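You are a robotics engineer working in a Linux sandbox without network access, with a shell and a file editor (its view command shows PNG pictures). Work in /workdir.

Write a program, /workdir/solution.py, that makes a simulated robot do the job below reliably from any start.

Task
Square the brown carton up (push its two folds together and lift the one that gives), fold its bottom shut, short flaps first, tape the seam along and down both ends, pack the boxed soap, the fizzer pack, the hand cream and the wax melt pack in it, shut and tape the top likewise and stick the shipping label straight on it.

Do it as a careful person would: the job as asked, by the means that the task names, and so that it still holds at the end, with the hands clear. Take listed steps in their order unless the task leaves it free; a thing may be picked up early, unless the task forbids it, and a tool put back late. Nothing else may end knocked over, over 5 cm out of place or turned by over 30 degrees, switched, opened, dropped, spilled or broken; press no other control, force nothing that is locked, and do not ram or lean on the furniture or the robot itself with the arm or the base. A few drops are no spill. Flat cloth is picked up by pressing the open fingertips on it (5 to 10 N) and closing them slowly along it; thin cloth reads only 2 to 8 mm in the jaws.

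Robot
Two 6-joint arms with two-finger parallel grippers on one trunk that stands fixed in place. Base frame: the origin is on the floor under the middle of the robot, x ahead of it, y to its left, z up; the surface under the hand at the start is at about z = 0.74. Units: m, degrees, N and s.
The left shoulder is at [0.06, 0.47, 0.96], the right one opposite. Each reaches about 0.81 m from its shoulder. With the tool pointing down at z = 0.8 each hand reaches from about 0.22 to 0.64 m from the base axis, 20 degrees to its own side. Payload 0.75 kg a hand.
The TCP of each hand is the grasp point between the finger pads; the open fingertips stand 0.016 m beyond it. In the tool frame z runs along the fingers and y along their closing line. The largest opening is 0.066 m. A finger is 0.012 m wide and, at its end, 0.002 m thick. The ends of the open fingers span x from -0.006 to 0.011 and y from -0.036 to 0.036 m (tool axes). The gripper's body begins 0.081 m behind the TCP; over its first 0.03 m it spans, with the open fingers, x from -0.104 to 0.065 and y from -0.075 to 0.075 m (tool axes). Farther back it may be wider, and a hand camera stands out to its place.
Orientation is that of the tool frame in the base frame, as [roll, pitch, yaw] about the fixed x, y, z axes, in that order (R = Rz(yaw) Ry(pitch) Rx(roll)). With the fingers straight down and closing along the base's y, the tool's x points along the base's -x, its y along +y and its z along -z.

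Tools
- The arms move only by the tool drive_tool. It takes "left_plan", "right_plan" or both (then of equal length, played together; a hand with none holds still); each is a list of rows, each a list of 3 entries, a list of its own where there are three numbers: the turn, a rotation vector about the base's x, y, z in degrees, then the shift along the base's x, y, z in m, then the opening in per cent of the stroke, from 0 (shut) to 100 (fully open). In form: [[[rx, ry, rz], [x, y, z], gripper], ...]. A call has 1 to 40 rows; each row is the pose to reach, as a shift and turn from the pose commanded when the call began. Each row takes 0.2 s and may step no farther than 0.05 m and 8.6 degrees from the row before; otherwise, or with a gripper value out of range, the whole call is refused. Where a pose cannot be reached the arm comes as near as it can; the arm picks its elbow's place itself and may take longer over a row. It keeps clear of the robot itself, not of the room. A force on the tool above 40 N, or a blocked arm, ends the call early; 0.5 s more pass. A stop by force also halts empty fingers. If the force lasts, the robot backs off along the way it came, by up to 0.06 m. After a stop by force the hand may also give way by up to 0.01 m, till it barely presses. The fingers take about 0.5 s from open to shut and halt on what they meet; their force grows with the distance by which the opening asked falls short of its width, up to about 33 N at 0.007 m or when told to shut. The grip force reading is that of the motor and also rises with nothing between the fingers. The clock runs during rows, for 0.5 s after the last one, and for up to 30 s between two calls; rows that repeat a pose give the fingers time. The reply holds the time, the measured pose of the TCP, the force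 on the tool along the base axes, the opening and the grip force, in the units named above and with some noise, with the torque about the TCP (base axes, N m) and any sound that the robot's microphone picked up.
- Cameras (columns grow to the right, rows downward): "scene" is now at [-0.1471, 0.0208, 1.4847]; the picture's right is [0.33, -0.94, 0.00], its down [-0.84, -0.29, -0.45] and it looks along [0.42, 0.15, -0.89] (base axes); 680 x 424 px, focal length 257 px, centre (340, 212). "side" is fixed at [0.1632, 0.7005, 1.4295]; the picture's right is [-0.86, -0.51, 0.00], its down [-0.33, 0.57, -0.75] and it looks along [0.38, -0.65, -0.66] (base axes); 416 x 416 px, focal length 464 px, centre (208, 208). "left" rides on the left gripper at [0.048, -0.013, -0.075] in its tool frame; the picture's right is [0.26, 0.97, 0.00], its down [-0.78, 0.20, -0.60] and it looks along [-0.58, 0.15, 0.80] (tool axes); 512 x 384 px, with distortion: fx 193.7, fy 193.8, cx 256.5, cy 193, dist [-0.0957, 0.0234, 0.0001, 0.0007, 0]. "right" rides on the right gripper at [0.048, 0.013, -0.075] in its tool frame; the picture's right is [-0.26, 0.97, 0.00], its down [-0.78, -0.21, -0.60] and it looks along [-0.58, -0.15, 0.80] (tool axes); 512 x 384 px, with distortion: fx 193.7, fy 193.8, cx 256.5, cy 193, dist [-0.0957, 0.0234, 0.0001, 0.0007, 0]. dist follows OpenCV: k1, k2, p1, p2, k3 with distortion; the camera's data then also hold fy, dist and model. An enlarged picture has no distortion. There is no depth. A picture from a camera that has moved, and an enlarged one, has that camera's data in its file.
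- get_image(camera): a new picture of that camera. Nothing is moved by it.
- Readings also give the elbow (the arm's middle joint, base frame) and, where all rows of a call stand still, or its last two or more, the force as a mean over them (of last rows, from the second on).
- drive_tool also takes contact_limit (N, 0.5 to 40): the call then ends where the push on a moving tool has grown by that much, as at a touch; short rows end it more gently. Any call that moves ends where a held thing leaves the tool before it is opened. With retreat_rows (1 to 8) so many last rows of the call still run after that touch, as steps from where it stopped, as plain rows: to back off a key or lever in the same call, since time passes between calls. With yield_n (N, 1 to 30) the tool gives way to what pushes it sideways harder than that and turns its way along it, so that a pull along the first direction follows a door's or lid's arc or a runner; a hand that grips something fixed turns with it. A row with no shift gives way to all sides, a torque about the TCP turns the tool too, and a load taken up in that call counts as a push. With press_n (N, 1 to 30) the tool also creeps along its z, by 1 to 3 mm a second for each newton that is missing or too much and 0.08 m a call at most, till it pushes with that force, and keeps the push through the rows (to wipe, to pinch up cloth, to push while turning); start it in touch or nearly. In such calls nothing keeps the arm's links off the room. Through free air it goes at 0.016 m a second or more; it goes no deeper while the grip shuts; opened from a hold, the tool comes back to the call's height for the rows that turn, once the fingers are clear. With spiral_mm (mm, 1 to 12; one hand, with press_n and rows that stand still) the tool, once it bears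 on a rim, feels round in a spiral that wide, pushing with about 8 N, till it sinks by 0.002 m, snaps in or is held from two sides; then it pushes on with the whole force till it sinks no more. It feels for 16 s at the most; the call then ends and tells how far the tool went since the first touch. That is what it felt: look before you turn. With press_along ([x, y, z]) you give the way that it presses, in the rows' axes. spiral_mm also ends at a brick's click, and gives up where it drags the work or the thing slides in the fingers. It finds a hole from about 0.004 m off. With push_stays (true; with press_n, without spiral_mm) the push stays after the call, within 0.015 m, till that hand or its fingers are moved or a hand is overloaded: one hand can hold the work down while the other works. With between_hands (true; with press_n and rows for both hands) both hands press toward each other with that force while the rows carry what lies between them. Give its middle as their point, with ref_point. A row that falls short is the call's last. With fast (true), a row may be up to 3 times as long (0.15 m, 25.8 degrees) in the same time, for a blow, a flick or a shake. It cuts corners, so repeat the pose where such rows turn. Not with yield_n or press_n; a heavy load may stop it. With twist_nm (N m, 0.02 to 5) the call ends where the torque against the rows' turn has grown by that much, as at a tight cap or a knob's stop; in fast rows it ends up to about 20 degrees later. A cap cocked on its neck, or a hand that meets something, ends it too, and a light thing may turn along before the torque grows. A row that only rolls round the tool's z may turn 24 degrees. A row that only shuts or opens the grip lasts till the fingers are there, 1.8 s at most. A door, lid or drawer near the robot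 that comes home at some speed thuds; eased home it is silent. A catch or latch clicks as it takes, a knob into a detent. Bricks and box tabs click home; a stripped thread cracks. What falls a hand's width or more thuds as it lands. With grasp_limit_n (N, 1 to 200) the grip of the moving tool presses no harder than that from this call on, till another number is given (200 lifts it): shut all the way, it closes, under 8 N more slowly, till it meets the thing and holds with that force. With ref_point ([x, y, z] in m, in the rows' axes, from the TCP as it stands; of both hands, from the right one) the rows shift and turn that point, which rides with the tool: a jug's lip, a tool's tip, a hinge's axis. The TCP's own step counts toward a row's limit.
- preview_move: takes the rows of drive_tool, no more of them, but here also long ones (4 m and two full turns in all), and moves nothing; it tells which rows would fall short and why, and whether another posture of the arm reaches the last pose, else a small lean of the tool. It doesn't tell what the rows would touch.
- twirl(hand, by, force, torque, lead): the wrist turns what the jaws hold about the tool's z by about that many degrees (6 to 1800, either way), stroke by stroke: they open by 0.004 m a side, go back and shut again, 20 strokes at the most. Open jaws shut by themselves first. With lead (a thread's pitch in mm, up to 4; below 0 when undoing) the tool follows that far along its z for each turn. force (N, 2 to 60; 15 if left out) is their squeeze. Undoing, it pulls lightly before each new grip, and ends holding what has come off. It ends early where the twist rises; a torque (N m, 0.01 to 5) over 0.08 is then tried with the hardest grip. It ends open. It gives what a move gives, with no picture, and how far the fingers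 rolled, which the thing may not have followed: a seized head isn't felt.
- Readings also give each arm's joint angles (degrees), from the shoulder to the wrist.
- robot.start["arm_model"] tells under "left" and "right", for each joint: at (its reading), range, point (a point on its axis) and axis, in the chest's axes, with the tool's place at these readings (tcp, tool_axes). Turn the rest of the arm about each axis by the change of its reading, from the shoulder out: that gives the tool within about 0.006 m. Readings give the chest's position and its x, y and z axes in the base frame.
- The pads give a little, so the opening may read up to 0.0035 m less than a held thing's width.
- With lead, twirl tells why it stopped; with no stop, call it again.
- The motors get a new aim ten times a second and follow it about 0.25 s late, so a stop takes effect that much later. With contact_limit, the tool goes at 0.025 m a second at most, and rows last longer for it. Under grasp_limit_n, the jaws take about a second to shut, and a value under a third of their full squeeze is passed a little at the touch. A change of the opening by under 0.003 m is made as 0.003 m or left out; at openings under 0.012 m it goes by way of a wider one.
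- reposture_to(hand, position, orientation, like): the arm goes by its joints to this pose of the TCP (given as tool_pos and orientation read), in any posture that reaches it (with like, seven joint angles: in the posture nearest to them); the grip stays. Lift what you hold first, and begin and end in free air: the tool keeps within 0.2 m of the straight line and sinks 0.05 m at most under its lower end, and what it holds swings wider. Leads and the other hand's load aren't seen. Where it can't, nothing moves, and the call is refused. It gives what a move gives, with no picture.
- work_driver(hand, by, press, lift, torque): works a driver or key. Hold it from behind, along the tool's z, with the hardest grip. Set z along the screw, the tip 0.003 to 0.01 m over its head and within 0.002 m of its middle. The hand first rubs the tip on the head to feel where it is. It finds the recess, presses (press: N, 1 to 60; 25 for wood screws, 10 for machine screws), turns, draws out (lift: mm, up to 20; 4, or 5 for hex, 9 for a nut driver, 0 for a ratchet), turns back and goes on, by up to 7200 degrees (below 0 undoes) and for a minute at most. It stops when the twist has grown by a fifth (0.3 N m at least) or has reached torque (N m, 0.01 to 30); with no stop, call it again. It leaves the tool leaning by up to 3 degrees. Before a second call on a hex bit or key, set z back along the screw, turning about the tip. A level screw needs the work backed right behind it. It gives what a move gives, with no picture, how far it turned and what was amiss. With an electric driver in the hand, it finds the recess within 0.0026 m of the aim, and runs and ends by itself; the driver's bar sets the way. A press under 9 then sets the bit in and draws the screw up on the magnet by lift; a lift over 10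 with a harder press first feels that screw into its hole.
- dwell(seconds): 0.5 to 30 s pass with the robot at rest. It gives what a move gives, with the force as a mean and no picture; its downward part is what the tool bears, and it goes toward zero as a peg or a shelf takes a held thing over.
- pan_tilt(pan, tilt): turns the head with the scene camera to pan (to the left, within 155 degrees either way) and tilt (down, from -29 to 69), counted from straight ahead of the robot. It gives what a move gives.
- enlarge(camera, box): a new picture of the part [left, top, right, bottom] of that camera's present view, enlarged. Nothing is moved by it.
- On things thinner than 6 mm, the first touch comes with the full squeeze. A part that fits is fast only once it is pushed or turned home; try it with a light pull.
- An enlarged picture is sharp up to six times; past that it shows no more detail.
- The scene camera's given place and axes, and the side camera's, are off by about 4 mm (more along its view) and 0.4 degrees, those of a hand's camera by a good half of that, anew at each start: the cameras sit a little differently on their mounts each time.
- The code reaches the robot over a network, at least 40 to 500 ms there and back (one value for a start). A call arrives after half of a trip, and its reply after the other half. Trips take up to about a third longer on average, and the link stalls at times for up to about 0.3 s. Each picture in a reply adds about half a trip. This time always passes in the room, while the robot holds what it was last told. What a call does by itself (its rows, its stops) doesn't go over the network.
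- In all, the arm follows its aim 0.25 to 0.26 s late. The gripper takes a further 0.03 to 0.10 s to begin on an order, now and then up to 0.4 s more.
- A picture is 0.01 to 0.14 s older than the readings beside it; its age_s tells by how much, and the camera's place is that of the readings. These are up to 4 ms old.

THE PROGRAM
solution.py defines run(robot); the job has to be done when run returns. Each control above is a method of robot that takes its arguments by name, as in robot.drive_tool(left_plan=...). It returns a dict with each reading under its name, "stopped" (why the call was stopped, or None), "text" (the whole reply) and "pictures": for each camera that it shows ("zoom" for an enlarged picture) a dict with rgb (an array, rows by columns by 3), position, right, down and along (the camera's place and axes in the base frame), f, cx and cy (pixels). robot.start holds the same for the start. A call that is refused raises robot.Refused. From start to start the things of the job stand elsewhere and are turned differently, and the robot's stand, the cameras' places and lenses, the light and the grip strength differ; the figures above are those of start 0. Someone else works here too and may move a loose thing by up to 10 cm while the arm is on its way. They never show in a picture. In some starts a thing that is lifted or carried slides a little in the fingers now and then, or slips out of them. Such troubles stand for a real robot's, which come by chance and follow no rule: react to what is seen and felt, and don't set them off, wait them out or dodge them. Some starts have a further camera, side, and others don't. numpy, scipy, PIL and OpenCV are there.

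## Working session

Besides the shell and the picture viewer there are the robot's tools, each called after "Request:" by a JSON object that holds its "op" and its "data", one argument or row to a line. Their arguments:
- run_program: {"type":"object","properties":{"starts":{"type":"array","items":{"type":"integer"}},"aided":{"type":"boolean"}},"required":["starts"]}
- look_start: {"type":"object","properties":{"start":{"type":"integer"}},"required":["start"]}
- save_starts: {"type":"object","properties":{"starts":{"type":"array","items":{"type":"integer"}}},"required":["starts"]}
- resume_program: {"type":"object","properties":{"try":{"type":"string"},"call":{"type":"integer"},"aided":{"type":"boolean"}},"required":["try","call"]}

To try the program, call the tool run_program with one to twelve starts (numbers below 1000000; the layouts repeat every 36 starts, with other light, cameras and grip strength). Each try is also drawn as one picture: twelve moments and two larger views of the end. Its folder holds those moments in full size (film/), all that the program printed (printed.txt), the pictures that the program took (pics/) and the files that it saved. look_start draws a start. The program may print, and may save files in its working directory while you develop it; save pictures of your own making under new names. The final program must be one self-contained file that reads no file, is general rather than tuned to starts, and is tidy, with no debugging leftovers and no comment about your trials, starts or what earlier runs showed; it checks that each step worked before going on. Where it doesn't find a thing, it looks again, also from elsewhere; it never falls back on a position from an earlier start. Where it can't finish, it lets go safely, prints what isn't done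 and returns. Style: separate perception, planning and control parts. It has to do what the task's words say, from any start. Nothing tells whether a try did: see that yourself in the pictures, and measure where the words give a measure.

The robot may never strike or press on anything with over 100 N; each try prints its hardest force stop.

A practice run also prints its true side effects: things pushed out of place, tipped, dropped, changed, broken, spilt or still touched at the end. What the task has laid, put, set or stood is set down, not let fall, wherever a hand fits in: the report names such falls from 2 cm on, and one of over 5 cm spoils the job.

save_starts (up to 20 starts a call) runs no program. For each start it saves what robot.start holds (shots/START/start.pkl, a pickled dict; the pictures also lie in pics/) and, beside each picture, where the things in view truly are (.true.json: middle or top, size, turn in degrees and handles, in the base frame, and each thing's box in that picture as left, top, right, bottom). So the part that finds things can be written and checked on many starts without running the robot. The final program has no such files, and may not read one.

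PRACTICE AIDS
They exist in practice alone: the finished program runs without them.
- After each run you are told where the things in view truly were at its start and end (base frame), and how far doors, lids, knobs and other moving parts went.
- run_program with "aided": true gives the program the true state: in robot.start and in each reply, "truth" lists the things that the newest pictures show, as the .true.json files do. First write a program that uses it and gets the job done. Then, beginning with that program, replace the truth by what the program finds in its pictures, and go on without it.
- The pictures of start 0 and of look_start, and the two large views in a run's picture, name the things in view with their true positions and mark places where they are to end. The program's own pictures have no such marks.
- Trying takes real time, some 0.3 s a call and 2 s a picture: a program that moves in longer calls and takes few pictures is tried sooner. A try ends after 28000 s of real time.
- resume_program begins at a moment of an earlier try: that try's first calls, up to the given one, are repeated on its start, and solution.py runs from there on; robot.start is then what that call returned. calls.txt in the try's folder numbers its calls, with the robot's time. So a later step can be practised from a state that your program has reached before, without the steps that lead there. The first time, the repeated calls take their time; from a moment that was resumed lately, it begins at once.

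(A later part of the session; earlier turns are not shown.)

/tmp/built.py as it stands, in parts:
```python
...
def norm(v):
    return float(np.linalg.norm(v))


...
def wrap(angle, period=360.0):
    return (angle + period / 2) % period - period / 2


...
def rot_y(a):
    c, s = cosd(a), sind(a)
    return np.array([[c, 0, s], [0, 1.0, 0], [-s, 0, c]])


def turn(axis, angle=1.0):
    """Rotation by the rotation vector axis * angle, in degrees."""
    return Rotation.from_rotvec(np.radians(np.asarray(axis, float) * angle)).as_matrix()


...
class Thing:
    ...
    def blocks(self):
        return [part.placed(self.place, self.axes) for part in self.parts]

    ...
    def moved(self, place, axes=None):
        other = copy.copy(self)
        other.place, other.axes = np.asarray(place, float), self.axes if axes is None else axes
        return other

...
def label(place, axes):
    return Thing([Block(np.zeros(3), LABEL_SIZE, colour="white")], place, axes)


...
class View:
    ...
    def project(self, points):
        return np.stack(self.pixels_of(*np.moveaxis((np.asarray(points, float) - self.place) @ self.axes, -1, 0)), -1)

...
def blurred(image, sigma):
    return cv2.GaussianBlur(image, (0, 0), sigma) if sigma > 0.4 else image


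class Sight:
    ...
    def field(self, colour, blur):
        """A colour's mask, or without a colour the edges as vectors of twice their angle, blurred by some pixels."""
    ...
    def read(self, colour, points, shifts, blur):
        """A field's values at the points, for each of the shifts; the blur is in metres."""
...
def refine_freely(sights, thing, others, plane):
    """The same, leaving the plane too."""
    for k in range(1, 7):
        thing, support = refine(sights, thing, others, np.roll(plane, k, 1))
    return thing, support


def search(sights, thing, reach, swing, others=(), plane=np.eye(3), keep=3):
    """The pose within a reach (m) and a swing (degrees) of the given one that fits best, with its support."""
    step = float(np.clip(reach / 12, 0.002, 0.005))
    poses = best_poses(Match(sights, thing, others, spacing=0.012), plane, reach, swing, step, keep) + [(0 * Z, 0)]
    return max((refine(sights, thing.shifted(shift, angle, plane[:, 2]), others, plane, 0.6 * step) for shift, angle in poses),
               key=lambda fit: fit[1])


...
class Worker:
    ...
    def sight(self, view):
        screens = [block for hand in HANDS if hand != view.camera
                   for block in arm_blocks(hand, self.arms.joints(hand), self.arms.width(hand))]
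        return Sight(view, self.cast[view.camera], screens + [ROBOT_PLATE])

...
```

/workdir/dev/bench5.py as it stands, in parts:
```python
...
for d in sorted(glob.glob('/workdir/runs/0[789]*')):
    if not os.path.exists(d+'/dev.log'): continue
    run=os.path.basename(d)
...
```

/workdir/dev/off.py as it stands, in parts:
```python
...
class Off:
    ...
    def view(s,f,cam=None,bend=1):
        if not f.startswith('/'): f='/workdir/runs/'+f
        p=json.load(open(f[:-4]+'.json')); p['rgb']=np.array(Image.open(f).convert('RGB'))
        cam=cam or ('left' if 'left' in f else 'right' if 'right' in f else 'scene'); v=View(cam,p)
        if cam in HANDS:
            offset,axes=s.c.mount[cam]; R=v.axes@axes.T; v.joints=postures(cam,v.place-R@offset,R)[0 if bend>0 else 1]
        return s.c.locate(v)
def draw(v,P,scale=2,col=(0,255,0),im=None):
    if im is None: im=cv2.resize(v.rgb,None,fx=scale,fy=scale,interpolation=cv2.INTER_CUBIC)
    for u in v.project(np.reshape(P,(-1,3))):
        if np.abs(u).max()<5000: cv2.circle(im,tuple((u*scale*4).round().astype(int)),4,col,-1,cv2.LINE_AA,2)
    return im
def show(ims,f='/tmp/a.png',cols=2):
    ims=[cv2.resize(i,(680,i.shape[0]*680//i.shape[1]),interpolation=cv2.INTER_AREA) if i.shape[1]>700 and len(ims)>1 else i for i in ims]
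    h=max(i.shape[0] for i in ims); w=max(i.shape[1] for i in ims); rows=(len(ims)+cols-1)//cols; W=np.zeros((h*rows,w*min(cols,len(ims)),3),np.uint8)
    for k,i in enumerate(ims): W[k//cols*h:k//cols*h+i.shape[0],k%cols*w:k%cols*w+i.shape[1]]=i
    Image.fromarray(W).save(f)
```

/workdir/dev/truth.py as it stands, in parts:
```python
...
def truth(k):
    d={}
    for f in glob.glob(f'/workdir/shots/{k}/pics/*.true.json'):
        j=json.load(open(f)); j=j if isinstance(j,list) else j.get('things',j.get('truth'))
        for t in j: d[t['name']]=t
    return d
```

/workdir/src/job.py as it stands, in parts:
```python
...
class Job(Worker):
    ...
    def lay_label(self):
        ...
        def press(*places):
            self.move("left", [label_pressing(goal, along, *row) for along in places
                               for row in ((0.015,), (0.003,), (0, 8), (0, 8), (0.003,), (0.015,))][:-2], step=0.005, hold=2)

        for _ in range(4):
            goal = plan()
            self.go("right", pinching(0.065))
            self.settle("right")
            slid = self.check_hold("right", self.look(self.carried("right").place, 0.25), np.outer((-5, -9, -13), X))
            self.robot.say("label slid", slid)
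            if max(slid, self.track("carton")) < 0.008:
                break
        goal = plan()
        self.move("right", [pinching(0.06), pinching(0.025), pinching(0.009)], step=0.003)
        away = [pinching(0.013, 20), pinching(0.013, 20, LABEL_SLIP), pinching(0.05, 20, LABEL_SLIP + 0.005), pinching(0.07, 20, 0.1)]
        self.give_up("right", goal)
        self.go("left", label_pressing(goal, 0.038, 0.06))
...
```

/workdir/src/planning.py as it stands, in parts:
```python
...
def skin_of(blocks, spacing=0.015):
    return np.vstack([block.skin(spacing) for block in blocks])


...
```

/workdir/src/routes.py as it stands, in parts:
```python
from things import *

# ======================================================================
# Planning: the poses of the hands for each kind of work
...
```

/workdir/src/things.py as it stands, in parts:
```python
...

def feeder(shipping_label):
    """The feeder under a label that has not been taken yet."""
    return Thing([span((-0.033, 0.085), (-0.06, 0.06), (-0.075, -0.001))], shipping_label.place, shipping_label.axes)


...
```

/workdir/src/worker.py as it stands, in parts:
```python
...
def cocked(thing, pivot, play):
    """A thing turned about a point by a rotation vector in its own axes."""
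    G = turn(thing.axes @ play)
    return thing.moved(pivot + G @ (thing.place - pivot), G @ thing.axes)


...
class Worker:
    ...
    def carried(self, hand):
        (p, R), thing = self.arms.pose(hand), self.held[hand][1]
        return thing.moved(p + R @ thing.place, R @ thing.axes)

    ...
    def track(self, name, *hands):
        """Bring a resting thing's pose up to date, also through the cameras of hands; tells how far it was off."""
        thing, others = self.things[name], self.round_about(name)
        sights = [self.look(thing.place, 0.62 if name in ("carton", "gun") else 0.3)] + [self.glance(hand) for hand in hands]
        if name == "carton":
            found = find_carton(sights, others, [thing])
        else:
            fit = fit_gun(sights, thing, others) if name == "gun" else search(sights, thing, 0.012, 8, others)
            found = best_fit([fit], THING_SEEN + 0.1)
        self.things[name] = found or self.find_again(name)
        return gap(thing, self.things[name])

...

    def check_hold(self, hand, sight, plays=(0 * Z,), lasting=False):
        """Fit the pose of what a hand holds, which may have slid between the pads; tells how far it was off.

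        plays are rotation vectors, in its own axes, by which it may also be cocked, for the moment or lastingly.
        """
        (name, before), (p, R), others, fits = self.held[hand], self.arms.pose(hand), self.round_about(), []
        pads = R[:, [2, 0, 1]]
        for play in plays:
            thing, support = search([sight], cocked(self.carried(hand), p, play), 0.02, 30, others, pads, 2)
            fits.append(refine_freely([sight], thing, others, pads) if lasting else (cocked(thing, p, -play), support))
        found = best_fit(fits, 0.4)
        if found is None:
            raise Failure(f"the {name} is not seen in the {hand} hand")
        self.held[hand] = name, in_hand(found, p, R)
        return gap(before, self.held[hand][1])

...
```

View /tmp/a.png

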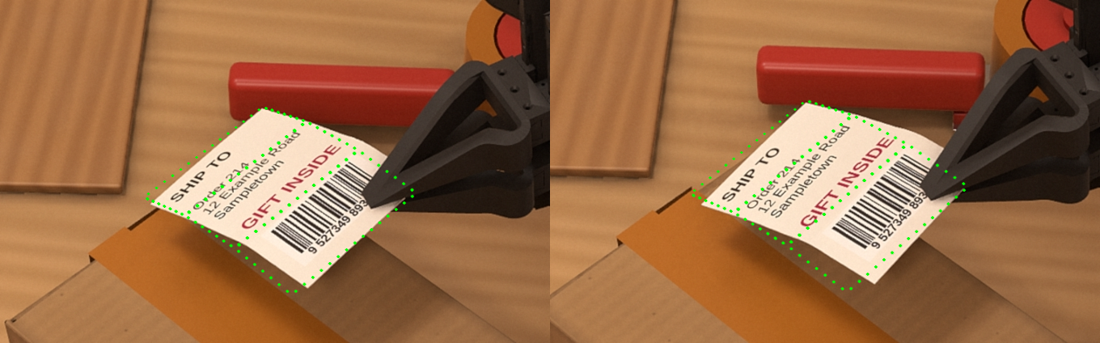

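```bash
cd /workdir && cat src/finding.py && sed -n 1,95p src/vision.py
```

```text
from fitting import *

# ======================================================================
# Perception: finding the things of the job
# ======================================================================

CARTON_SEEN, THING_SEEN = 0.14, 0.55  # the least support for a fit
CARTON_CLEAR = 0.24  # the support at which no other states need be tried
PACK_ATTITUDES = [np.eye(3), turn(X, 90), turn(Y, 90)]


def best_fit(fits, least):
    """The thing of the fit (thing, support) with the most support, or None if that is too little."""
    thing, support = max(fits, key=lambda fit: fit[1], default=(None, 0))
    return thing if support >= least else None


def find_flat_carton(sights, others):
    return best_fit([search(sights, lying_carton((0.37, 0.05), 90, 2), 0.2, 40, others, keep=6)], CARTON_SEEN)


def find_carton(sights, others, guesses, shears=()):
    """The carton, in one of the guessed states and not far from the guessed place; its shear is the best of those given."""
    def fit(guess, reach, swing):
        carton, support = search(sights, guess, reach, swing, others)
        if len(shears):
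            carton, support = refine(sights, fit_shear(sights, carton, others, shears), others)
        return carton, support - 0.2 * norm(carton.place - guess.place)

    fits = [fit(guess, *scope) for guess in guesses for scope in ((0.015, 6), (0.12, 24))]
    if max(support for _, support in fits) < CARTON_CLEAR:
        fits += [fit(guess.changed(shear), 0.12, 24) for guess in guesses for shear in shears[::5]]
    return best_fit(fits, CARTON_SEEN)


def fit_gun(sights, guess, others):
    """The gun whose roll is near that of the guess, wherever its handle points, with its support."""
    roll, _ = search(sights, Thing(ROLL, guess.place, guess.axes), 0.02, 0, others, keep=1)

    def shown(angle):
        match = Match(sights, Thing(HANDLE + NOSE, roll.place, rot_z(angle) @ guess.axes), roll.blocks() + others, 0.012)
        return (match.colour_support()[0] - 0.2) * match.colour_count - 0.03 * abs(angle)

    return search(sights, gun(roll.place, rot_z(max(range(-180, 180, 5), key=shown)) @ guess.axes), 0.006, 8, others, keep=1)


def find_gun(sights, others):
    hubs = blobs(sights[0], "red", GUN_HEIGHT + HUB_TOP, 0.0008)[:4]
    return best_fit([fit_gun(sights, gun(hub - HUB_TOP * Z, rot_z(-90)), others) for hub in hubs], THING_SEEN)


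def find_label(sights, others):
    spots = blobs(sights[0], "white", FEEDER_TOP, 0.002)[:4]
    return best_fit([search(sights, label(spot, np.eye(3)), 0.035, 90, others, keep=2) for spot in spots], THING_SEEN)


def find_pack(name, sights, others, floor_at, attitudes=PACK_ATTITUDES[:1]):
    """A pack that rests, in one of the attitudes, at the height floor_at(place)."""
    fits = []
    for axes in attitudes:
        height = np.abs(axes[2]) @ PACKS[name]
        for spot in blobs(sights[0], name, TABLE + BOARD / 2 + 0.7 * height, 0.0005)[:3]:
            fits.append(search(sights, pack(name, np.r_[spot[:2], floor_at(spot) + height / 2], axes), 0.016, 90, others))
    return best_fit(fits, THING_SEEN)


def find_bench_edge(sight):
    """How far ahead the bench top begins, or at least is seen to."""
    x, y = np.meshgrid(np.arange(0.15, 0.33, 0.002), np.linspace(-0.1, 0.25, 30))
    level = np.median(sight.view.sample(np.dstack([x, y, np.full_like(x, TABLE)]))[..., 0], 0)
    return float(x[0, level < 0.7 * np.median(level[-15:])].max(initial=0.15))


def find_bare_depth(sight, y_from, y_to):
    """How far ahead the bench top is seen to be bare, in a strip beside the packs."""
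    x, y = np.meshgrid(np.arange(0.36, 0.53, 0.004), np.linspace(y_from, y_to, 10))
    tint, light = sight.view.sample(np.dstack([x, y, np.full_like(x, TABLE)]), np.dstack([sight.tint, sight.light])).T
    odd = (tint > 0.2) | (light < np.median(light[:8], 0) - 0.25)
    return float(x[0, odd.sum(1) > 1].min(initial=0.53))


def fit_angle(sights, make, angles, others):
    """The angle for which the thing make(angle) fits best."""
    def score(angle, blur):
        match = Match(sights, make(angle), others)
        return (match.edge_support(blur=blur)[0] - CARTON_SEEN) * match.count

    rough = max(angles, key=lambda angle: score(angle, 0.002))
    return float(max(rough + np.arange(-2, 2.1, 1.0), key=lambda angle: score(angle, 0.001)))


def fit_shear(sights, carton, others, angles):
    return carton.changed(shear=fit_angle(sights, carton.changed, angles, others))


def fit_flaps(sights, carton, others, walls, angles):
    """The carton with the upper flaps of a pair of walls as the sights show them: both at one angle, then each near that."""
    def with_flaps(chosen, angle):
        flaps = carton.flaps.copy()
        flaps[1, list(chosen)] = angle
        return carton.changed(flaps=flaps)

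    common = fit_angle(sights, lambda angle: with_flaps(walls, angle), angles, others)
    carton = with_flaps(walls, common)
    for wall in walls:
        carton = with_flaps([wall], fit_angle(sights, lambda angle: with_flaps([wall], angle), common + grid(21, 3), others))
    return carton


def tape_cover(sights, carton, others):
    """How much of the near wall's, the top's and the far wall's stretch of the seam shows tape; nan where unseen."""
    top, end = LONG_HINGE + CARD / 2 + 0.001, LENGTH / 2 + CARD + 0.001
    down, along = top - np.linspace(0.008, 0.034, 14), np.linspace(-0.105, 0.105, 43)
    cover = []
    for x, z in ((-end, down), (along, top), (end, down)):
        points = carton.place + np.vstack([np.column_stack(np.broadcast_arrays(x, y, z)) for y in (-0.008, 0.008)]) @ carton.axes.T
        shown = np.array([sight.shown(points, carton.blocks() + others) for sight in sights])
        taped = np.array([sight.read("tape", points, np.zeros((1, 3)), 0.001)[0] > 0.5 for sight in sights])
        cover.append((shown & taped).any(0).sum() / shown.any(0).sum() if shown.any(0).sum() > 8 else np.nan)
    return np.array(cover)
from control import *
import cv2
from scipy import sparse
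from scipy.sparse.linalg import spsolve
from scipy.spatial import KDTree

# ======================================================================
# Perception: cameras and their calibration
# ======================================================================


class View:
    """A picture with the place, axes (right, down, along) and lens of its camera."""

    def __init__(self, camera, picture):
        self.camera = camera
        self.rgb = np.asarray(picture["rgb"])
        self.place = np.array(picture["position"], float)
        self.axes = Rotation.from_matrix(np.column_stack([picture[k] for k in ("right", "down", "along")])).as_matrix()
        self.told = self.place, self.axes
        self.joints = None
        self.focal = np.array([picture["f"], picture.get("fy", picture["f"])])
        self.middle = np.array([picture["cx"], picture["cy"]])
        self.dist = np.array(picture.get("dist", np.zeros(5)), float)
        self.size = np.array(self.rgb.shape[1::-1])

    def pixels_of(self, x, y, depth):
        """Column and row of points that are given in the camera's axes."""
        depth = np.maximum(depth, 1e-3)
        x, y = x / depth, y / depth
        if self.dist.any():
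            k1, k2, p1, p2, k3 = self.dist.tolist()
            r = np.minimum(x * x + y * y, 9)
            s = 1 + r * (k1 + r * (k2 + r * k3))
            x, y = x * s + 2 * p1 * x * y + p2 * (r + 2 * x * x), y * s + p1 * (r + 2 * y * y) + 2 * p2 * x * y
        return float(self.middle[0]) + float(self.focal[0]) * x, float(self.middle[1]) + float(self.focal[1]) * y

    def project(self, points):
        return np.stack(self.pixels_of(*np.moveaxis((np.asarray(points, float) - self.place) @ self.axes, -1, 0)), -1)

    def own_rays(self, pixels):
        """Unit rays through pixels, in the camera's axes."""
        flat = ((np.asarray(pixels, float) - self.middle) / self.focal).reshape(-1, 1, 2)
        if self.dist.any():
            flat = cv2.undistortPointsIter(flat, np.eye(3), self.dist, None, None, (cv2.TERM_CRITERIA_COUNT, 20, 0))
        rays = np.column_stack([flat[:, 0], np.ones(len(flat))])
        return (rays / np.linalg.norm(rays, axis=1, keepdims=True)).reshape(np.shape(pixels)[:-1] + (3,))

    def on_plane(self, pixels, point, normal=Z):
        rays = self.own_rays(pixels) @ self.axes.T
        return self.place + rays * ((point - self.place) @ normal / (rays @ normal))[..., None]

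    def inside(self, pixels, margin=1):
        return ((pixels > margin) & (pixels < self.size - margin)).all(-1)

    def sample(self, points, image=None):
        """Colours (or values of an image of the picture's size) where a grid of points shows."""
        uv = (self.project(points) - 0.5).astype(np.float32)
        return cv2.remap(self.rgb if image is None else image, uv[..., 0], uv[..., 1], cv2.INTER_LINEAR,
                         borderMode=cv2.BORDER_REPLICATE)


class Cameras:
    """Takes pictures and puts their cameras where they truly are."""

    def __init__(self, robot, arms):
        self.robot, self.arms = robot, arms
        self.error = {camera: np.zeros(6) for camera in HANDS + ("scene",)}  # shift (m) and turn (degrees)
        self.mount, self.whole = {}, None
        for h in HANDS:
            p, R = arms.read_pose(h)
            view = View(h, robot.start["pictures"][h])
            self.mount[h] = R.T @ (view.place - p), R.T @ view.axes

    def locate(self, view):
        error = self.error[view.camera]
        if view.camera in HANDS:
            p, R = forward(view.camera, view.joints + self.arms.zero[view.camera])
            offset, axes = self.mount[view.camera]
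            view.place, view.axes = p + R @ (offset + error[:3]), R @ turn(error[3:]) @ axes
        else:
            view.place, view.axes = view.told[0] + error[:3], turn(error[3:]) @ view.told[1]
        return view

    def take(self, camera, box=None):
        if box is None:
            view = View(camera, self.robot.get_image(camera=camera)["pictures"][camera])
        else:
            view = View(camera, self.robot.enlarge(camera=camera, box=[int(round(b)) for b in box])["pictures"]["zoom"])
        if camera in HANDS:
            offset, axes = self.mount[camera]
            R = view.axes @ axes.T
            view.joints = nearest_posture(camera, view.place - R @ offset, R, self.arms.read_joints(camera))
        elif box is None:
            self.whole = view
```

```bash
cd /workdir && grep -H "hold label" runs/*/dev.log | sed 's/runs\///; s/\/dev.log//' | tr '\n' ';'; echo; grep -H "\] label (" runs/*/dev.log | sed 's/runs\///; s/\/dev.log//'; cat dev/off.py | head -40
```

```text
082_start1:[479]  hold label 4;086_start2:[464]  hold label 4;091_start19:[436]  hold label 4;091_start7:[490]  hold label 2;092_start8:[491]  hold label 9;092_start8:[494]  hold label 7;092_start9:[590]  hold label 5;093_start8:[488]  hold label 8;093_start8:[492]  hold label 6;094_start8:[498]  hold label 11;094_start8:[502]  hold label 7;
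094_start8:[524] label (array([-0.355, -7.302,  0.   ]), 5.494087722605201)
"""offline access to saved pictures with a run's calibration"""
from st import *
import json
from PIL import Image
class Off:
    def __init__(s,pk):
        st,err,mount,whole=pickle.load(open('/workdir/runs/'+pk,'rb'))
        a=XA.__new__(XA); a.__dict__.update(st); c=Cameras.__new__(Cameras); c.arms,c.error,c.mount,c.whole=a,err,mount,whole; s.c=c; s.a=a
    def view(s,f,cam=None,bend=1):
        if not f.startswith('/'): f='/workdir/runs/'+f
        p=json.load(open(f[:-4]+'.json')); p['rgb']=np.array(Image.open(f).convert('RGB'))
        cam=cam or ('left' if 'left' in f else 'right' if 'right' in f else 'scene'); v=View(cam,p)
        if cam in HANDS:
            offset,axes=s.c.mount[cam]; R=v.axes@axes.T; v.joints=postures(cam,v.place-R@offset,R)[0 if bend>0 else 1]
        return s.c.locate(v)
def draw(v,P,scale=2,col=(0,255,0),im=None):
    if im is None: im=cv2.resize(v.rgb,None,fx=scale,fy=scale,interpolation=cv2.INTER_CUBIC)
    for u in v.project(np.reshape(P,(-1,3))):
        if np.abs(u).max()<5000: cv2.circle(im,tuple((u*scale*4).round().astype(int)),4,col,-1,cv2.LINE_AA,2)
    return im
def show(ims,f='/tmp/a.png',cols=2):
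    ims=[cv2.resize(i,(680,i.shape[0]*680//i.shape[1]),interpolation=cv2.INTER_AREA) if i.shape[1]>700 and len(ims)>1 else i for i in ims]
    h=max(i.shape[0] for i in ims); w=max(i.shape[1] for i in ims); rows=(len(ims)+cols-1)//cols; W=np.zeros((h*rows,w*min(cols,len(ims)),3),np.uint8)
    for k,i in enumerate(ims): W[k//cols*h:k//cols*h+i.shape[0],k%cols*w:k%cols*w+i.shape[1]]=i
    Image.fromarray(W).save(f)
```

```bash
cd /workdir && cat > /tmp/lab.py <<'E'
from scipy.optimize import least_squares
from scipy import ndimage
CASES=[(82,479),(86,464),('091_start19',436),('091_start7',490),('092_start8',491),('092_start8',494),('092_start9',590),(93,488),(93,492),(94,498),(94,502)]
def outline(bends):
    n=len(bends); step=LABEL_SIZE[0]/n
    spine=np.cumsum([-LABEL_SIZE[0]/2*X]+[step*rot_y(b)@X for b in np.cumsum(bends)],0)
    half=LABEL_SIZE[1]/2*Y
    corners=np.vstack([spine+half,spine[::-1]-half,spine[:1]+half])
    counts=[max(1,round(norm(b-a)/0.004)) for a,b in zip(corners,corners[1:])]
    return np.vstack([np.linspace(a,b,2*k+1)[1::2] for a,b,k in zip(corners,corners[1:],counts)])
def fit(sight,sheet,grip,pads,n=6):
    m=cv2.morphologyEx((sight.field('white',0.5)>0.5).astype(np.uint8),cv2.MORPH_CLOSE,np.ones((15,15)))
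    m=ndimage.binary_fill_holes(m)
    lab,k=ndimage.label(m); m=lab==1+np.argmax(np.bincount(lab.ravel())[1:])
    D=(ndimage.distance_transform_edt(~m)-ndimage.distance_transform_edt(m)); D=blurred((D-0.5*np.sign(D)).astype(np.float32),1)
    def seated(v):
        G=turn(pads[:,2],v[2]); return sheet.moved(grip+G@(sheet.place-grip)+pads[:,:2]@v[:2]/1000,G@sheet.axes)
    def pts(v):
        t=seated(v); G=turn(t.axes@np.array([v[3],v[4],0])); P=t.place+outline(np.r_[0,v[5:]])@t.axes.T
        return grip+(P-grip)@G.T
    v0=np.r_[0,0,0,-9,0,np.full(n-1,30/(n-1))]; v=v0.copy()
    for _ in range(3):
        shown=sight.shown(pts(v),[])
        def res(v): return np.r_[ndimage.map_coordinates(D,(sight.view.project(pts(v)[shown])-.5).T[::-1],order=1,mode='nearest'),(v-v0)/np.r_[5,5,10,5,3,np.full(n-1,10)]]
        r=least_squares(res,v,loss='soft_l1',f_scale=1.0); v=r.x
    return seated(v),v,pts(v),shown,np.mean(np.abs(r.fun[:shown.sum()])<2.5),m
E
dev/p <<'E'
exec(open('/tmp/lab.py').read())
import time
ims=[]
for run,n in CASES:
    s=sg(run,n); p,R=s.poses['right']; held=s.held['right'][1]; th=held.moved(p+R@held.place,R@held.axes)
    t0=time.time(); t,v,P,shown,sup,m=fit(s,th,p,R[:,[2,0,1]]); T=s.truth['shipping label']
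    print(run,n,'prior',round(th.yaw,1),'fit',round(t.yaw,1),'true',wrap(T['yaw']+90,180),v.round(1),round(sup,2),round(time.time()-t0,1))
    im=draw(s.view,P[shown],1); u=s.view.project(t.place).astype(int); ims.append(cv2.resize(im[max(0,u[1]-150):u[1]+170,max(0,u[0]-200):u[0]+200],(280,224)))
show(ims,cols=4)
E
```

```text
82 479 prior 45.7 fit 45.7 true 46.0 [ -1.9  -3.8   0.1 -11.1  -1.3   1.9   7.2   9.    4.3   4.2] 1.0 0.1Traceback (most recent call last):
  File "<stdin>", line 6, in <module>
  File "/workdir/dev/v.py", line 7, in sg
    v,cast,screens,things,held,poses,truth,fresh=pickle.load(open(f'{folder(run)}/sg/{n}.pkl','rb')); v.rgb=cv2.imdecode(v.rgb,1)
                                                             ~~~~^^^^^^^^^^^^^^^^^^^^^^^^^^^^^^^^^^
FileNotFoundError: [Errno 2] No such file or directory: '/workdir/runs/086_start9/sg/464.pkl'
```

View /tmp/a.png

```text
The path /tmp/a.png does not exist. Please provide a valid path.
```

```bash
cd /workdir && sed -i "s/(86,464)/('086_start2',464)/" /tmp/lab.py && dev/p <<'E'
exec(open('/tmp/lab.py').read())
import time
ims=[]
for run,n in CASES:
    s=sg(run,n); p,R=s.poses['right']; held=s.held['right'][1]; th=held.moved(p+R@held.place,R@held.axes)
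    t0=time.time(); t,v,P,shown,sup,m=fit(s,th,p,R[:,[2,0,1]]); T=s.truth['shipping label']
    print(run,n,'prior',round(th.yaw,1),'fit',round(t.yaw,1),'true',wrap(T['yaw']+90,180),v.round(1),round(sup,2),round(time.time()-t0,1))
    im=draw(s.view,P[shown],1); u=s.view.project(t.place).astype(int); ims.append(cv2.resize(im[max(0,u[1]-150):u[1]+170,max(0,u[0]-200):u[0]+200],(280,224)))
show(ims,cols=4)
E
```

```text
82 479 prior 45.7 fit 45.7 true 46.0 [ -1.9  -3.8   0.1 -11.1  -1.3   1.9   7.2   9.    4.3   4.2] 1.0 0.1
086_start2 464 prior 49.6 fit 50.0 true 50.0 [ -2.   -1.2   0.4 -11.1  -1.8   1.6   9.7   8.8   1.2   2.9] 1.0 0.1
091_start19 436 prior 48.9 fit 49.4 true 49.0 [  1.6   1.1   0.6 -11.2   0.    2.5   5.6   4.5   8.1   4.8] 1.0 0.2
091_start7 490 prior 47.6 fit 47.9 true 48.0 [ -0.6   0.6   0.3 -10.3  -1.1   5.2   6.1   5.1   5.4   2.5] 0.98 0.2
092_start8 491 prior 46.6 fit 47.0 true 47.0 [-0.2 -1.7  0.5 -1.1  0.5  0.9 12.7  5.6 -1.   3.5] 0.99 0.2
092_start8 494 prior 46.8 fit 49.6 true 50.0 [-5.  -2.4  2.9 -1.3  0.2  1.3 15.3  0.8  4.4 -1.4] 0.99 0.3
092_start9 590 prior 50.3 fit 50.6 true 51.0 [ -3.2   2.5   0.3 -10.6  -0.8   4.7   7.5   4.6   3.9   1.5] 0.99 0.2
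93 488 prior 46.7 fit 47.4 true 47.0 [-0.5 -2.1  0.7 -1.1  0.9  1.7 10.6  6.2  1.5  0.7] 0.98 0.2
93 492 prior 47.3 fit 50.9 true 51.0 [-3.9 -2.7  3.7 -0.7  0.   5.   0.6 17.2 -2.6  1.4] 0.9 0.3
94 498 prior 51.0 fit 51.4 true 51.0 [-0.3 -0.8  0.4 -0.6 -1.   5.1  8.1  6.3  1.7  4.4] 0.93 0.1
94 502 prior 51.1 fit 55.2 true 55.0 [-5.5 -4.8  4.1 -0.7  1.3 -1.9 16.4  1.9  3.   2.1] 0.99 0.2
```

View /tmp/a.png

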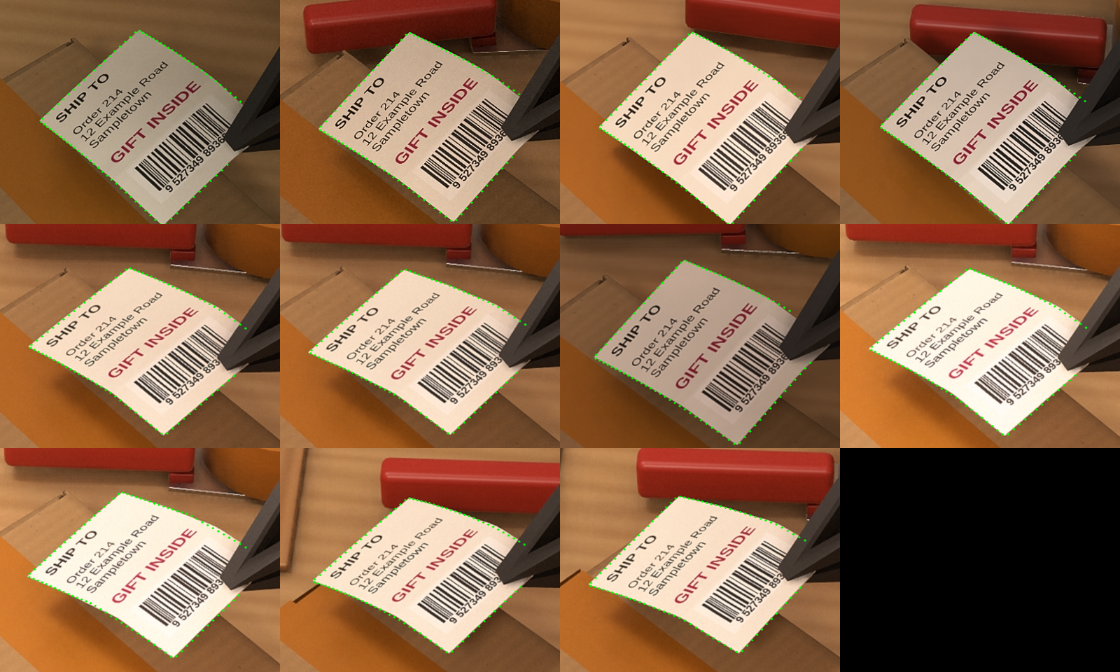

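```bash
cd /workdir && head -12 src/geometry.py && grep -n "least_squares\|ndimage" src/*.py | head; dev/p <<'E'
sub('things','''def feeder(shipping_label):''','''def label_outline(bends):
    """Points round a label, in its own axes, that bends down by each of the angles in turn after its near end."""
    steps = [LABEL_SIZE[0] / (len(bends) + 1) * rot_y(slope) @ X for slope in np.cumsum([0, *bends])]
    spine, half = np.cumsum([-LABEL_SIZE[0] / 2 * X, *steps], 0), LABEL_SIZE[1] / 2 * Y
    corners = np.vstack([spine + half, spine[::-1] - half, spine[:1] + half])
    return np.vstack([np.linspace(a, b, round(norm(b - a) / 0.004), endpoint=False) for a, b in zip(corners, corners[1:])])


def feeder(shipping_label):''')
sub('fitting','''from things import *
''','''from things import *
from scipy import ndimage
''')
sub('finding','''def find_pack(name''','''def fit_held_label(sight, sheet, grip, pads):
    """How a label that droops from a grip sits in the plane of the pads (axes), with the share of its outline that fits."""
    white = cv2.morphologyEx((sight.field("white", 0.5) > 0.5).astype(np.uint8), cv2.MORPH_CLOSE, np.ones((15, 15)))
    patches, _ = ndimage.label(ndimage.binary_fill_holes(white))

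    def under(image, points, order):
        return ndimage.map_coordinates(image, (sight.view.project(points) - 0.5).T[::-1], order=order, mode="nearest")

    own = patches == 1 + np.bincount(under(patches, skin_of(sheet.blocks(), 0.01), 0), minlength=2)[1:].argmax()
    distance = ndimage.distance_transform_edt(~own) - ndimage.distance_transform_edt(own)
    distance = blurred(distance - 0.5 * np.sign(distance), 1)

    def seated(state):
        G = turn(pads[:, 2], state[2])
        return sheet.moved(grip + G @ (sheet.place - grip) + pads[:, :2] @ state[:2] / 1000, G @ sheet.axes)

    def outline(state):
        thing = seated(state)
        return grip + (thing.place + label_outline(state[5:]) @ thing.axes.T - grip) @ turn(thing.axes[:, :2] @ state[3:5]).T

    def misfit(state):
        return np.r_[under(distance, outline(state)[shown], 1), (state - usual) / spread]

    usual, spread = np.array([[0, 0, 0, -7, 0] + [6.0] * 5, [5, 5, 10, 6, 3] + [10] * 5])  # slide (mm), turn, roll, pitch, bends
    state = usual
    for _ in range(3):
        shown = sight.shown(outline(state), [])
        state = least_squares(misfit, state, loss="soft_l1").x
    return seated(state), (np.abs(misfit(state)[:shown.sum()]) < 2.5).sum() / len(shown)


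def find_pack(name''')
betw('worker','''        pads = R[:, [2, 0, 1]]
''','''        found = best_fit''','''        pads = R[:, [2, 0, 1]]
        if name == "label":
            fits.append(fit_held_label(sight, self.carried(hand), p, pads))
        for play in plays:
            thing, support = search([sight], cocked(self.carried(hand), p, play), 0.02, 30, others, pads, 2)
            fits.append(refine_freely([sight], thing, others, pads) if lasting else (cocked(thing, p, -play), support))
''')
sub('worker','def check_hold(self, hand, sight, plays=(0 * Z,), lasting=False)','def check_hold(self, hand, sight, plays=(), lasting=False)')
sub('job',''', 0.25), np.outer((-5, -9, -13), X))''',''', 0.25))''')
E
grep -n "def skin_of" -A4 src/*.py; grep -n "def check_hold" -A18 src/worker.py
```

```text
import copy

import numpy as np
from scipy.spatial.transform import Rotation

# ======================================================================
# Geometry and kinematics
# ======================================================================

X, Y, Z = np.eye(3)
HANDS = ("left", "right")
SIDE = {"left": 1, "right": -1}
src/planning.py:52:def skin_of(blocks, spacing=0.015):
src/planning.py-53-    return np.vstack([block.skin(spacing) for block in blocks])
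src/planning.py-54-
src/planning.py-55-
src/planning.py-56-@functools.lru_cache(None)
155:    def check_hold(self, hand, sight, plays=(), lasting=False):
156-        """Fit the pose of what a hand holds, which may have slid between the pads; tells how far it was off.
157-
158-        plays are rotation vectors, in its own axes, by which it may also be cocked, for the moment or lastingly.
159-        """
160-        (name, before), (p, R), others, fits = self.held[hand], self.arms.pose(hand), self.round_about(), []
161-        pads = R[:, [2, 0, 1]]
162-        if name == "label":
163-            fits.append(fit_held_label(sight, self.carried(hand), p, pads))
164-        for play in plays:
165-            thing, support = search([sight], cocked(self.carried(hand), p, play), 0.02, 30, others, pads, 2)
166-            fits.append(refine_freely([sight], thing, others, pads) if lasting else (cocked(thing, p, -play), support))
167-        found = best_fit(fits, 0.4)
168-        if found is None:
169-            raise Failure(f"the {name} is not seen in the {hand} hand")
170-        self.held[hand] = name, in_hand(found, p, R)
171-        return gap(before, self.held[hand][1])
172-
173-    # ---- moving
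```

```bash
cd /workdir && cat src/planning.py
```

```text
from routes import *
import functools
import itertools

# ======================================================================
# Planning: where the work is done, and the ways there
# ======================================================================

STIFFNESS = 700.0  # N/m of an arm, roughly
ROOM = 0.012  # a margin with which a plan is taken at once
PARK = np.array([-25.0, -15, 100, 0, 85, -25])
SEAM_YAW = 45.0
KNOB_REACH = 0.745  # of the right hand, along the table from its shoulder
GUN_SWIVEL = 57.0  # the tilt of the fingers on the tape gun at which its handle lies against the hand
FARTHEST_IN = "wax melt pack"  # whose place takes the longest reach
WRIST_BEND = {"left": 1, "right": -1}  # for the squeeze


class Bench:
    """What is known of the things on the bench; a thing that is held is not listed."""

    def __init__(self, things, edge, bare_depth):
        self.things, self.edge = things, edge
        packs = [things[name] for name in PACKS]
        things["board"], things["feeder"] = board(packs), feeder(things["label"])
        side = max(0.38, things["board"].blocks()[0].skin(1)[:, 1].max() + 0.02)
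        strips = [(side, side + 0.04), (side + 0.04, side + 0.1), (side + 0.1, side + 0.2)]
        blocks = [span((max(0.4, bare_depth(*ys) - 0.01), 1), (ys[0], 1), (TABLE, 0.84)) for ys in strips]
        blocks += [span((0.66, 1), (side + 0.04, 1), (TABLE, 0.97)), span((0.8, 1), (-0.3, 0.2), (TABLE, 1.05))]
        things["unknown"] = Thing(blocks, np.zeros(3), np.eye(3))

    def floor_at(self, point):
        """The height of the board, or off it of the table."""
        under = np.r_[point[:2], TABLE + BOARD / 2]
        return TABLE + BOARD * (self.things["board"].blocks()[0].distance(under) < 0)

    def solids(self, *left_out):
        """The blocks of all things but the named ones."""
        return all_blocks(thing for name, thing in self.things.items() if name not in left_out) + [ROBOT_PLATE]


def clearance(points, blocks):
    """The least distance of points from blocks, up to 0.1 m."""
    middle = points.mean(0)
    least, radius = 0.1, np.linalg.norm(points - middle, axis=1).max()
    for block in blocks:
        if block.distance(middle) - radius < least:
            least = min(least, block.distance(points).min())
    return least


def skin_of(blocks, spacing=0.015):
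    return np.vstack([block.skin(spacing) for block in blocks])


@functools.lru_cache(None)
def hand_skin(opening):
    """Points on the gripper's body and on its fingers, close enough on the edges not to miss a flap."""
    return [np.vstack([skin_of(parts, 0.02)] + [part.edges(0.005)[0] for part in parts]) for parts in hand_parts(opening / 100 * STROKE)]


def arm_clearance(hand, q, opening, blocks, load=None):
    """How far an arm, and the points of its load in tool axes, are from blocks, and the hand's body from the table."""
    p, R, joints, _ = arm_chain(hand, q)
    body, fingers = (p + points @ R.T for points in hand_skin(round(opening)))
    points = np.vstack([body, fingers] + ([] if load is None else [p + load @ R.T]))
    return min(body[:, 2].min() - TABLE, clearance(points, blocks), clearance(np.linspace(*joints[2:4], 8), blocks) - 0.035)


def posture_for(hand, waypoint, bend=1):
    return nearest_posture(hand, within_reach(hand, *waypoint[:2]), waypoint[1], np.array([0, 0, 0, 0, 900.0 * bend, 0]))


def margin(hand, waypoints, blocks, load=None, bend=1):
    """How far a hand stays, at waypoints, from its limits and from blocks."""
    least = 0.1
    for p, R, opening, push in waypoints:
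        wrist = p - WRIST_TO_TCP * R[:, 2] - shoulder(hand)
        spare = REACH - max(norm(wrist), norm(wrist + push / STIFFNESS))
        if spare < 0:
            return spare - 0.05
        q = posture_for(hand, (p, R), bend)
        angles = min(joint_margin(q) - 3, abs(q[4]) - 12)
        least = min(least, 2 * spare, 0.002 * angles, arm_clearance(hand, q, opening, blocks, load))
    return least


def rows_margin(rows, blocks, bends=None):
    return min(margin(hand, waypoints, blocks, bend=bends[hand] if bends else 1) for hand, waypoints in route_of(rows).items())


def choose(options, margins, enough=ROOM):
    """The first option whose margins, of which there is a series, are all enough; else the one with the most."""
    best, most = None, -np.inf
    for option in options:
        least = np.inf
        for value in margins(option):
            least = min(least, value)
            if least <= most:
                break
        if least > most + 0.001:
            best, most = option, least
        if most >= enough:
            break
    return best, most


def spots(xs, ys, yaws, liked, liked_yaw):
    """Places (x, y) and yaws on a grid, those nearest to the liked ones first."""
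    options = [(np.array([x, y]), yaw) for x, y, yaw in itertools.product(xs, ys, yaws)]
    return sorted(options, key=lambda o: norm(o[0] - liked[:2]) + 0.002 * abs(o[1] - liked_yaw))


def carton_clearance(carton, blocks):
    return clearance(skin_of(carton.blocks(), 0.03), blocks)


def footprint_clearance(carton, blocks):
    """How far a flat carton is from blocks as seen from above, however thin they are."""
    return carton_clearance(carton, [Block(block.centre, 2 * block.half + 0.3 * Z, block.axes, None, block.is_round) for block in blocks])


def opened(flat, shear):
    """The flat carton opened to a shear, with its lower wall where it is."""
    return flat.changed(shear).shifted(WIDTH / 2 * (cosd(flat.shear) - cosd(shear)) * flat.axes[:, 0], 0)


def tube_from(carton):
    """Where the opened carton is to lie, so that the right hand reaches far enough over it."""
    crease, left = lower_crease(carton, -1), carton.axes[:, 0]
    return lying_carton(crease + (LENGTH / 2 - np.clip(crease[1] + 0.015, 0, 0.12)) * left, carton.yaw, 90)


def opening_margins(bench, flat, wary):
    """Margins for squaring the carton up where it lies; wary is the extra room to leave the right hand."""
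    ground, floors, tube = bench.solids("carton")[:-1], dict.fromkeys(HANDS, 0.0), tube_from(flat)
    yield margin("right", [right_fold(flat, 2, 0.0, FEELING_GAP), overfolding(tube, 135)], ground) - wary
    yield margin("left", [left_stop(flat, 0.001, FEELING_GAP), left_stop(flat, 0.03, FEELING_GAP)], ground)
    yield rows_margin([opening(flat, floors, 30, 20, 0), opening(flat, floors, 80, 8, 0)], ground)
    yield footprint_clearance(flat, ground) + 0.008
    yield min(carton_clearance(carton, [ROBOT_PLATE]) for carton in (opened(flat, 15), opened(flat, 35), tube)) + 0.002
    yield min(carton_clearance(tube, ground) + 0.004, carton_clearance(opened(tube, 135), ground) + 0.015)


def plan_opening(bench, wary=0.0):
    """Where the flat carton is slid to be squared up."""
    now, ground = bench.things["carton"], bench.solids("carton")[:-1]

    def margins(flat):
        yield from opening_margins(bench, flat, wary)
        yield footprint_clearance(between(now, flat, 0.5), ground) + 0.015

    nearest = max(0.33, bench.edge + 0.07)
    options = spots(nearest + 0.015 * np.arange(6), np.arange(-0.1, 0.17, 0.0075), (90, 83, 97, 76),
                    np.array([nearest, min(now.place[1], 0.07)]), 90)
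    return choose((lying_carton(spot, yaw, 2) for spot, yaw in options), margins)


def plan_sliding(flat, goal, blocks):
    """Where each hand presses on the flat carton, to slide it to a goal."""
    def spot_for(hand):
        options = itertools.product((0.135, 0.115, 0.095, 0.075, 0.055), (0, 0.02, 0.04))
        return choose(options, lambda spot: (margin(hand, [sliding(pose, spots=dict.fromkeys(HANDS, spot))[hand]], blocks)
                                             for pose in (flat, goal)), 0.025)[0]

    return {hand: spot_for(hand) for hand in HANDS}


def beyond_knob_reach(tool):
    return max(0, norm(on_table(tool.place) - on_table(shoulder("right"))) - KNOB_REACH)


def plan_gun_push(tool, blocks):
    """How far the left hand pushes the gun along, to bring its knob within the right hand's reach."""
    def margins(way):
        goal = tool.shifted(way * tool.axes[:, 0], 0)
        yield margin("left", [behind_handle(tool, 0.015), behind_handle(tool, -way)], blocks)
        yield clearance(skin_of(goal.blocks()), blocks)
        yield 0.005 - 0.2 * beyond_knob_reach(goal)

    return choose(np.arange(0.03, 0.13, 0.01), margins, 0.005)


def plan_stance(tool, goal, blocks):
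    """The bearing and tilt of the right hand's fingers on the gun's knob, for dragging it to a goal."""
    outward = heading(tool.place + goal.place - 2 * shoulder("right")) - between(tool, goal, 0.5).yaw

    def margins(stance):
        for pose in (tool, goal):
            yield margin("right", [at_knob(pose, stance, height, opening=75) for height in (0, 0.03)], blocks + pose.blocks()[-1:])

    return choose(((outward + swing, tilt) for tilt in (40, 30, 47, 53) for swing in (0, -10, 10, -20, 20)), margins)


def gun_margins(tool, tilt, blocks):
    """Margins for taking the gun up from where it lies."""
    grasp = gun_grasp(tool, tilt)
    yield margin("left", [grasp, raised(grasp, 0.05 * Z)], blocks)


def gun_options(bench, may_drag=True):
    """Poses in which the gun lies or to which it can be dragged, each with a tilt for taking it and a margin."""
    now, blocks = bench.things["gun"], bench.solids("gun", "carton")
    places = spots(np.arange(0.48, 0.67, 0.025), np.arange(-0.17, 0.07, 0.025), (0, 12, 24), now.place, 0)
    options = []
    for tool in [now] + [now.moved(np.r_[spot, now.place[2]], rot_z(angle) @ now.axes) for spot, angle in places if may_drag]:
        rooms = {tilt: min(gun_margins(tool, tilt, blocks)) for tilt in (50, 45, 40, 30)}
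        way = np.inf
        if tool is not now and max(rooms.values()) > 0:
            way = min(clearance(skin_of(between(now, tool, part).blocks()), blocks) for part in (0.5, 1))
        options += [(tool, tilt, min(room, way)) for tilt, room in rooms.items() if min(room, way) > 0]
    return options


def plan_gun(options, carton):
    """The option of gun_options to use beside the standing carton."""
    blocks = carton.folded(90, 45).blocks()

    def margins(option):
        tool, tilt, room = option
        yield room
        yield clearance(skin_of(tool.blocks()), blocks) - 0.01
        yield from gun_margins(tool, tilt, blocks)
        if tool is not options[0][0]:
            yield margin("right", [at_knob(tool, (heading(tool.place - shoulder("right")) - tool.yaw, 48), opening=75)], blocks)

    return choose(options, margins)


def usual_hold():
    """How the gun hangs in the left hand."""
    tool = gun(np.zeros(3), np.eye(3))
    return in_hand(tool, *gun_grasp(tool, GUN_SWIVEL)[:2])


def plan_standing(bench, shut):
    """Where the lying carton is stood up, with its lower flaps shut or not."""
    lying, blocks = bench.things["carton"], bench.solids("carton")
    lasting = bench.solids("carton", "gun", *(PACKS if shut else ()))[:-1]
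    guns, held = gun_options(bench), usual_hold()
    load, item = skin_of(held.blocks(), 0.025), pack(FARTHEST_IN, np.zeros(3), np.eye(3))
    pack_held = in_hand(item, *pack_grasp(item, 1, 1, 25)[:2])

    def margins(carton):
        yield margin("right", [holding_shut(carton, 0.07, 0, 16, HOLDING_TWIST), holding_shut(carton, 0.07, 0.07)], blocks)
        yield carton_clearance(carton.folded(0, -60 * shut), blocks) - 0.005
        yield rows_margin([short_flaps(carton, 0), long_flaps(carton, -60 * shut), long_flaps(carton, 90)], blocks)
        yield min(carton_clearance(rolled(lying, carton, angle), blocks[:-1]) for angle in (40, 60, 75))
        yield margin("right", [rolling(lying, carton, angle) for angle in (45, 90)], blocks)
        yield margin("left", [taping(carton, held, -0.145, -0.06, 90), taping(carton, held, 0.14, -0.058, 33),
                              taping(carton, held, 0.16, -0.05, 58)], lasting, load)
        yield plan_gun(guns, carton)[1]
        if shut:
            yield margin("left", packing(FARTHEST_IN, pack_held, carton, (0, 0, 13, -5))[0], []) + 0.008

    nearest = max(0.335, bench.edge + 0.085)
    options = spots(nearest + 0.015 * np.arange(5), np.arange(-0.09, 0.13, 0.015), (SEAM_YAW,), np.array([nearest, 0.06]), SEAM_YAW)
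    return choose((standing_carton(spot, yaw, 90 * shut) for spot, yaw in options), margins)


def plan_lying(bench):
    """Where the carton, standing with its taped bottom up, is laid down."""
    standing, blocks = bench.things["carton"], bench.solids("carton")[:-1]

    def margins(lying):
        poses = [tipped(standing, lying, carried, angle, 0) for carried, angle in ((1, 90), (1, 60), (1, 0), (0.5, 0))]
        for pose in poses:
            yield rows_margin([squeezing(pose), squeezing(pose, 0.02)], blocks, WRIST_BEND)
        yield margin("right", [rolling(lying, standing, 0)], blocks)
        yield min(carton_clearance(pose, blocks) for pose in poses)

    nearest = max(0.335, bench.edge + 0.07)
    options = spots(nearest + 0.015 * np.arange(6), np.arange(-0.06, 0.2, 0.015), (90, 80, 70, 100), np.array([nearest, 0.09]), 90)
    return choose((lying_carton(spot, yaw, 90, [[0] * 4, [90] * 4]) for spot, yaw in options), margins)


def plan_view(hand, point, facing, blocks):
    """A pose from which a hand's camera sees a point, best of all from the side of a direction."""
    options = [touch(point - distance * axes[:, 2], axes, 100) for swing in (0, 30, -30, 60, -60) for tilt in (45, 30, 60)
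               for distance in (0.14, 0.2) for spin in (0, 180) for axes in [tilted(rot_z(swing) @ -facing, tilt) @ rot_z(spin)]]
    return choose(options, lambda option: [margin(hand, [option], blocks)], 0.025)


def plan_pack_grasp(item, blocks):
    """A waypoint from which the left hand takes a pack, and the pack's pose in the shut hand."""
    size = 2 * item.parts[0].half
    sides = [k for k in range(3) if size[k] < 0.055 and abs(item.axes[2, k]) < 0.5]
    options = sorted(itertools.product(sides, (1, -1), (25, 12, 35), (0, 8, -8, 15, -15), (0, 10, -10, 20, -20)),
                     key=lambda o: abs(o[2] - 25) + 2 * abs(o[3]) + 1.2 * abs(o[4]))

    def margins(option):
        grasp = pack_grasp(item, *option)
        yield margin("left", [grasp, drawn_up(grasp, 0.04)], blocks)
        yield margin("left", [grasp, drawn_up(grasp, 0.008)], item.blocks()) + 0.0005

    option, room = choose(options, margins, 0.005)
    return (pack_grasp(item, *option), in_hand(item, *pack_grasp(item, *option[:3])[:2])), room


def plan_pack_drag(item, blocks):
    """A place, nearer to the left shoulder, from which a pack can be taken."""
    options = [nearer("left", item, distance, swing) for distance in (0.04, 0.06, 0.08, 0.11, 0.14) for swing in (0, 25, -25)]

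    def margins(goal):
        yield min(clearance(skin_of(between(item, goal, part).blocks()) + 0.01 * Z, blocks) for part in (0.3, 0.6, 1))
        yield plan_pack_grasp(goal, blocks)[1]

    return choose(options, margins, 0.005)


def packing_walls(carton):
    """The walls and upper flaps of the open carton as thick blocks; the flaps, which give, are set back."""
    return [Block(block.centre - (0.015 + back) * block.axes[:, 1], 2 * block.half + 0.03 * Y, block.axes)
            for first, back in ((0, 0), (2, 0.005)) for block in carton.blocks()[first::3]]


def plan_pack_place(name, held, carton, packed):
    """The waypoints that bring a held pack down to its place in the carton, beside the packed blocks, and its pose there."""
    walls, skin = packing_walls(carton), held.blocks()[0].skin(0.01)

    def margins(option):
        way = option[0]
        yield min(clearance(p + skin @ R.T, walls + packed) for p, R, _, _ in way[2:])
        for waypoint in way[::-1]:
            yield margin("left", [waypoint], walls + [block.grown(-0.004) for block in packed])

    stances = sorted(itertools.product((0, -0.005, 0.005), (0, 0.005, 0.01, -0.005), (16, 13, 19, 10, 7), (0, -5, 5, -10, 10, 15)),
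                     key=lambda o: 1500 * abs(o[0]) + 500 * abs(o[1]) + 0.5 * abs(o[2] - 14) + 0.7 * abs(o[3]))
    return choose((packing(name, held, carton, stance) for stance in stances), margins, 0.006)


def plan_label_place(held, carton, blocks):
    """A goal for the label on the carton's top, beside which the hand that holds it has room."""
    def margins(goal):
        yield margin("right", [label_laying(goal, held, 0.009), label_laying(goal, held, 0.013, 20, LABEL_SLIP)], blocks)
        yield margin("left", [label_pressing(goal, along, 0, 8) for along in (0.042, -0.038)], [])

    return choose((label_goal(carton, along) for along in (0, 0.015, 0.03, -0.02, 0.045)), margins)


def plan_label_pinch(sheet, carton, blocks):
    """How the label is to sit in the fingers, and the angle by which they peel it up."""
    def margins(option):
        held, peel = option
        yield margin("right", [label_pinch(sheet, held, 70, back, peel) for back in (0.035, 0)], [ROBOT_PLATE])
        yield plan_label_place(held, carton, blocks)[1]

    return choose([(label_hold(bearing), peel) for bearing, peel in ((75, 20), (80, 24), (85, 28), (90, 30), (68, 18))], margins)


def plan_labelling(bench):
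    """Where the shut carton is to stand, so that there is room for the hand with the label."""
    carton, blocks = bench.things["carton"], bench.solids("carton", "label")

    def margins(goal):
        yield carton_clearance(goal, blocks) + 0.01
        yield plan_label_pinch(bench.things["label"], goal, blocks)[1]

    return choose((carton.shifted(shift * Y, 0) for shift in (0, 0.03, 0.045, 0.06, 0.08)), margins)


def lifted(q, angle):
    """A posture with the whole arm swung up at the shoulder."""
    return q - angle * np.eye(6)[1]


def plan_transit(hand, start, goal, opening, blocks, load=None):
    """Postures through which an arm gets from one posture to another without touching blocks."""
    def room(q):
        p, R = forward(hand, q)
        return min(arm_clearance(hand, q, opening, blocks, load), (p + R @ TIP)[2] - TABLE)

    ends = np.array([start, goal])
    rooms = np.array([room(start), room(goal)])

    def margins(way):
        for a, b in zip([start] + way, way):
            for q in np.linspace(a, b, int(np.abs(b - a).max() / 5) + 2)[1:]:
                allowed = np.minimum(rooms - 0.003 + 0.001 * np.abs(q - ends).max(1), 0.025).min()
                yield room(q) - allowed

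    ways = [[goal]]
    for angle in (8, 16, 28):
        ways += [[lifted(start, angle), goal], [lifted(goal, angle), goal], [lifted(start, angle), lifted(goal, angle), goal]]
    ways += [[lifted(start, angle), PARK, lifted(goal, angle), goal] for angle in (0, 16, 28)]
    return choose(ways, margins, 0)
```

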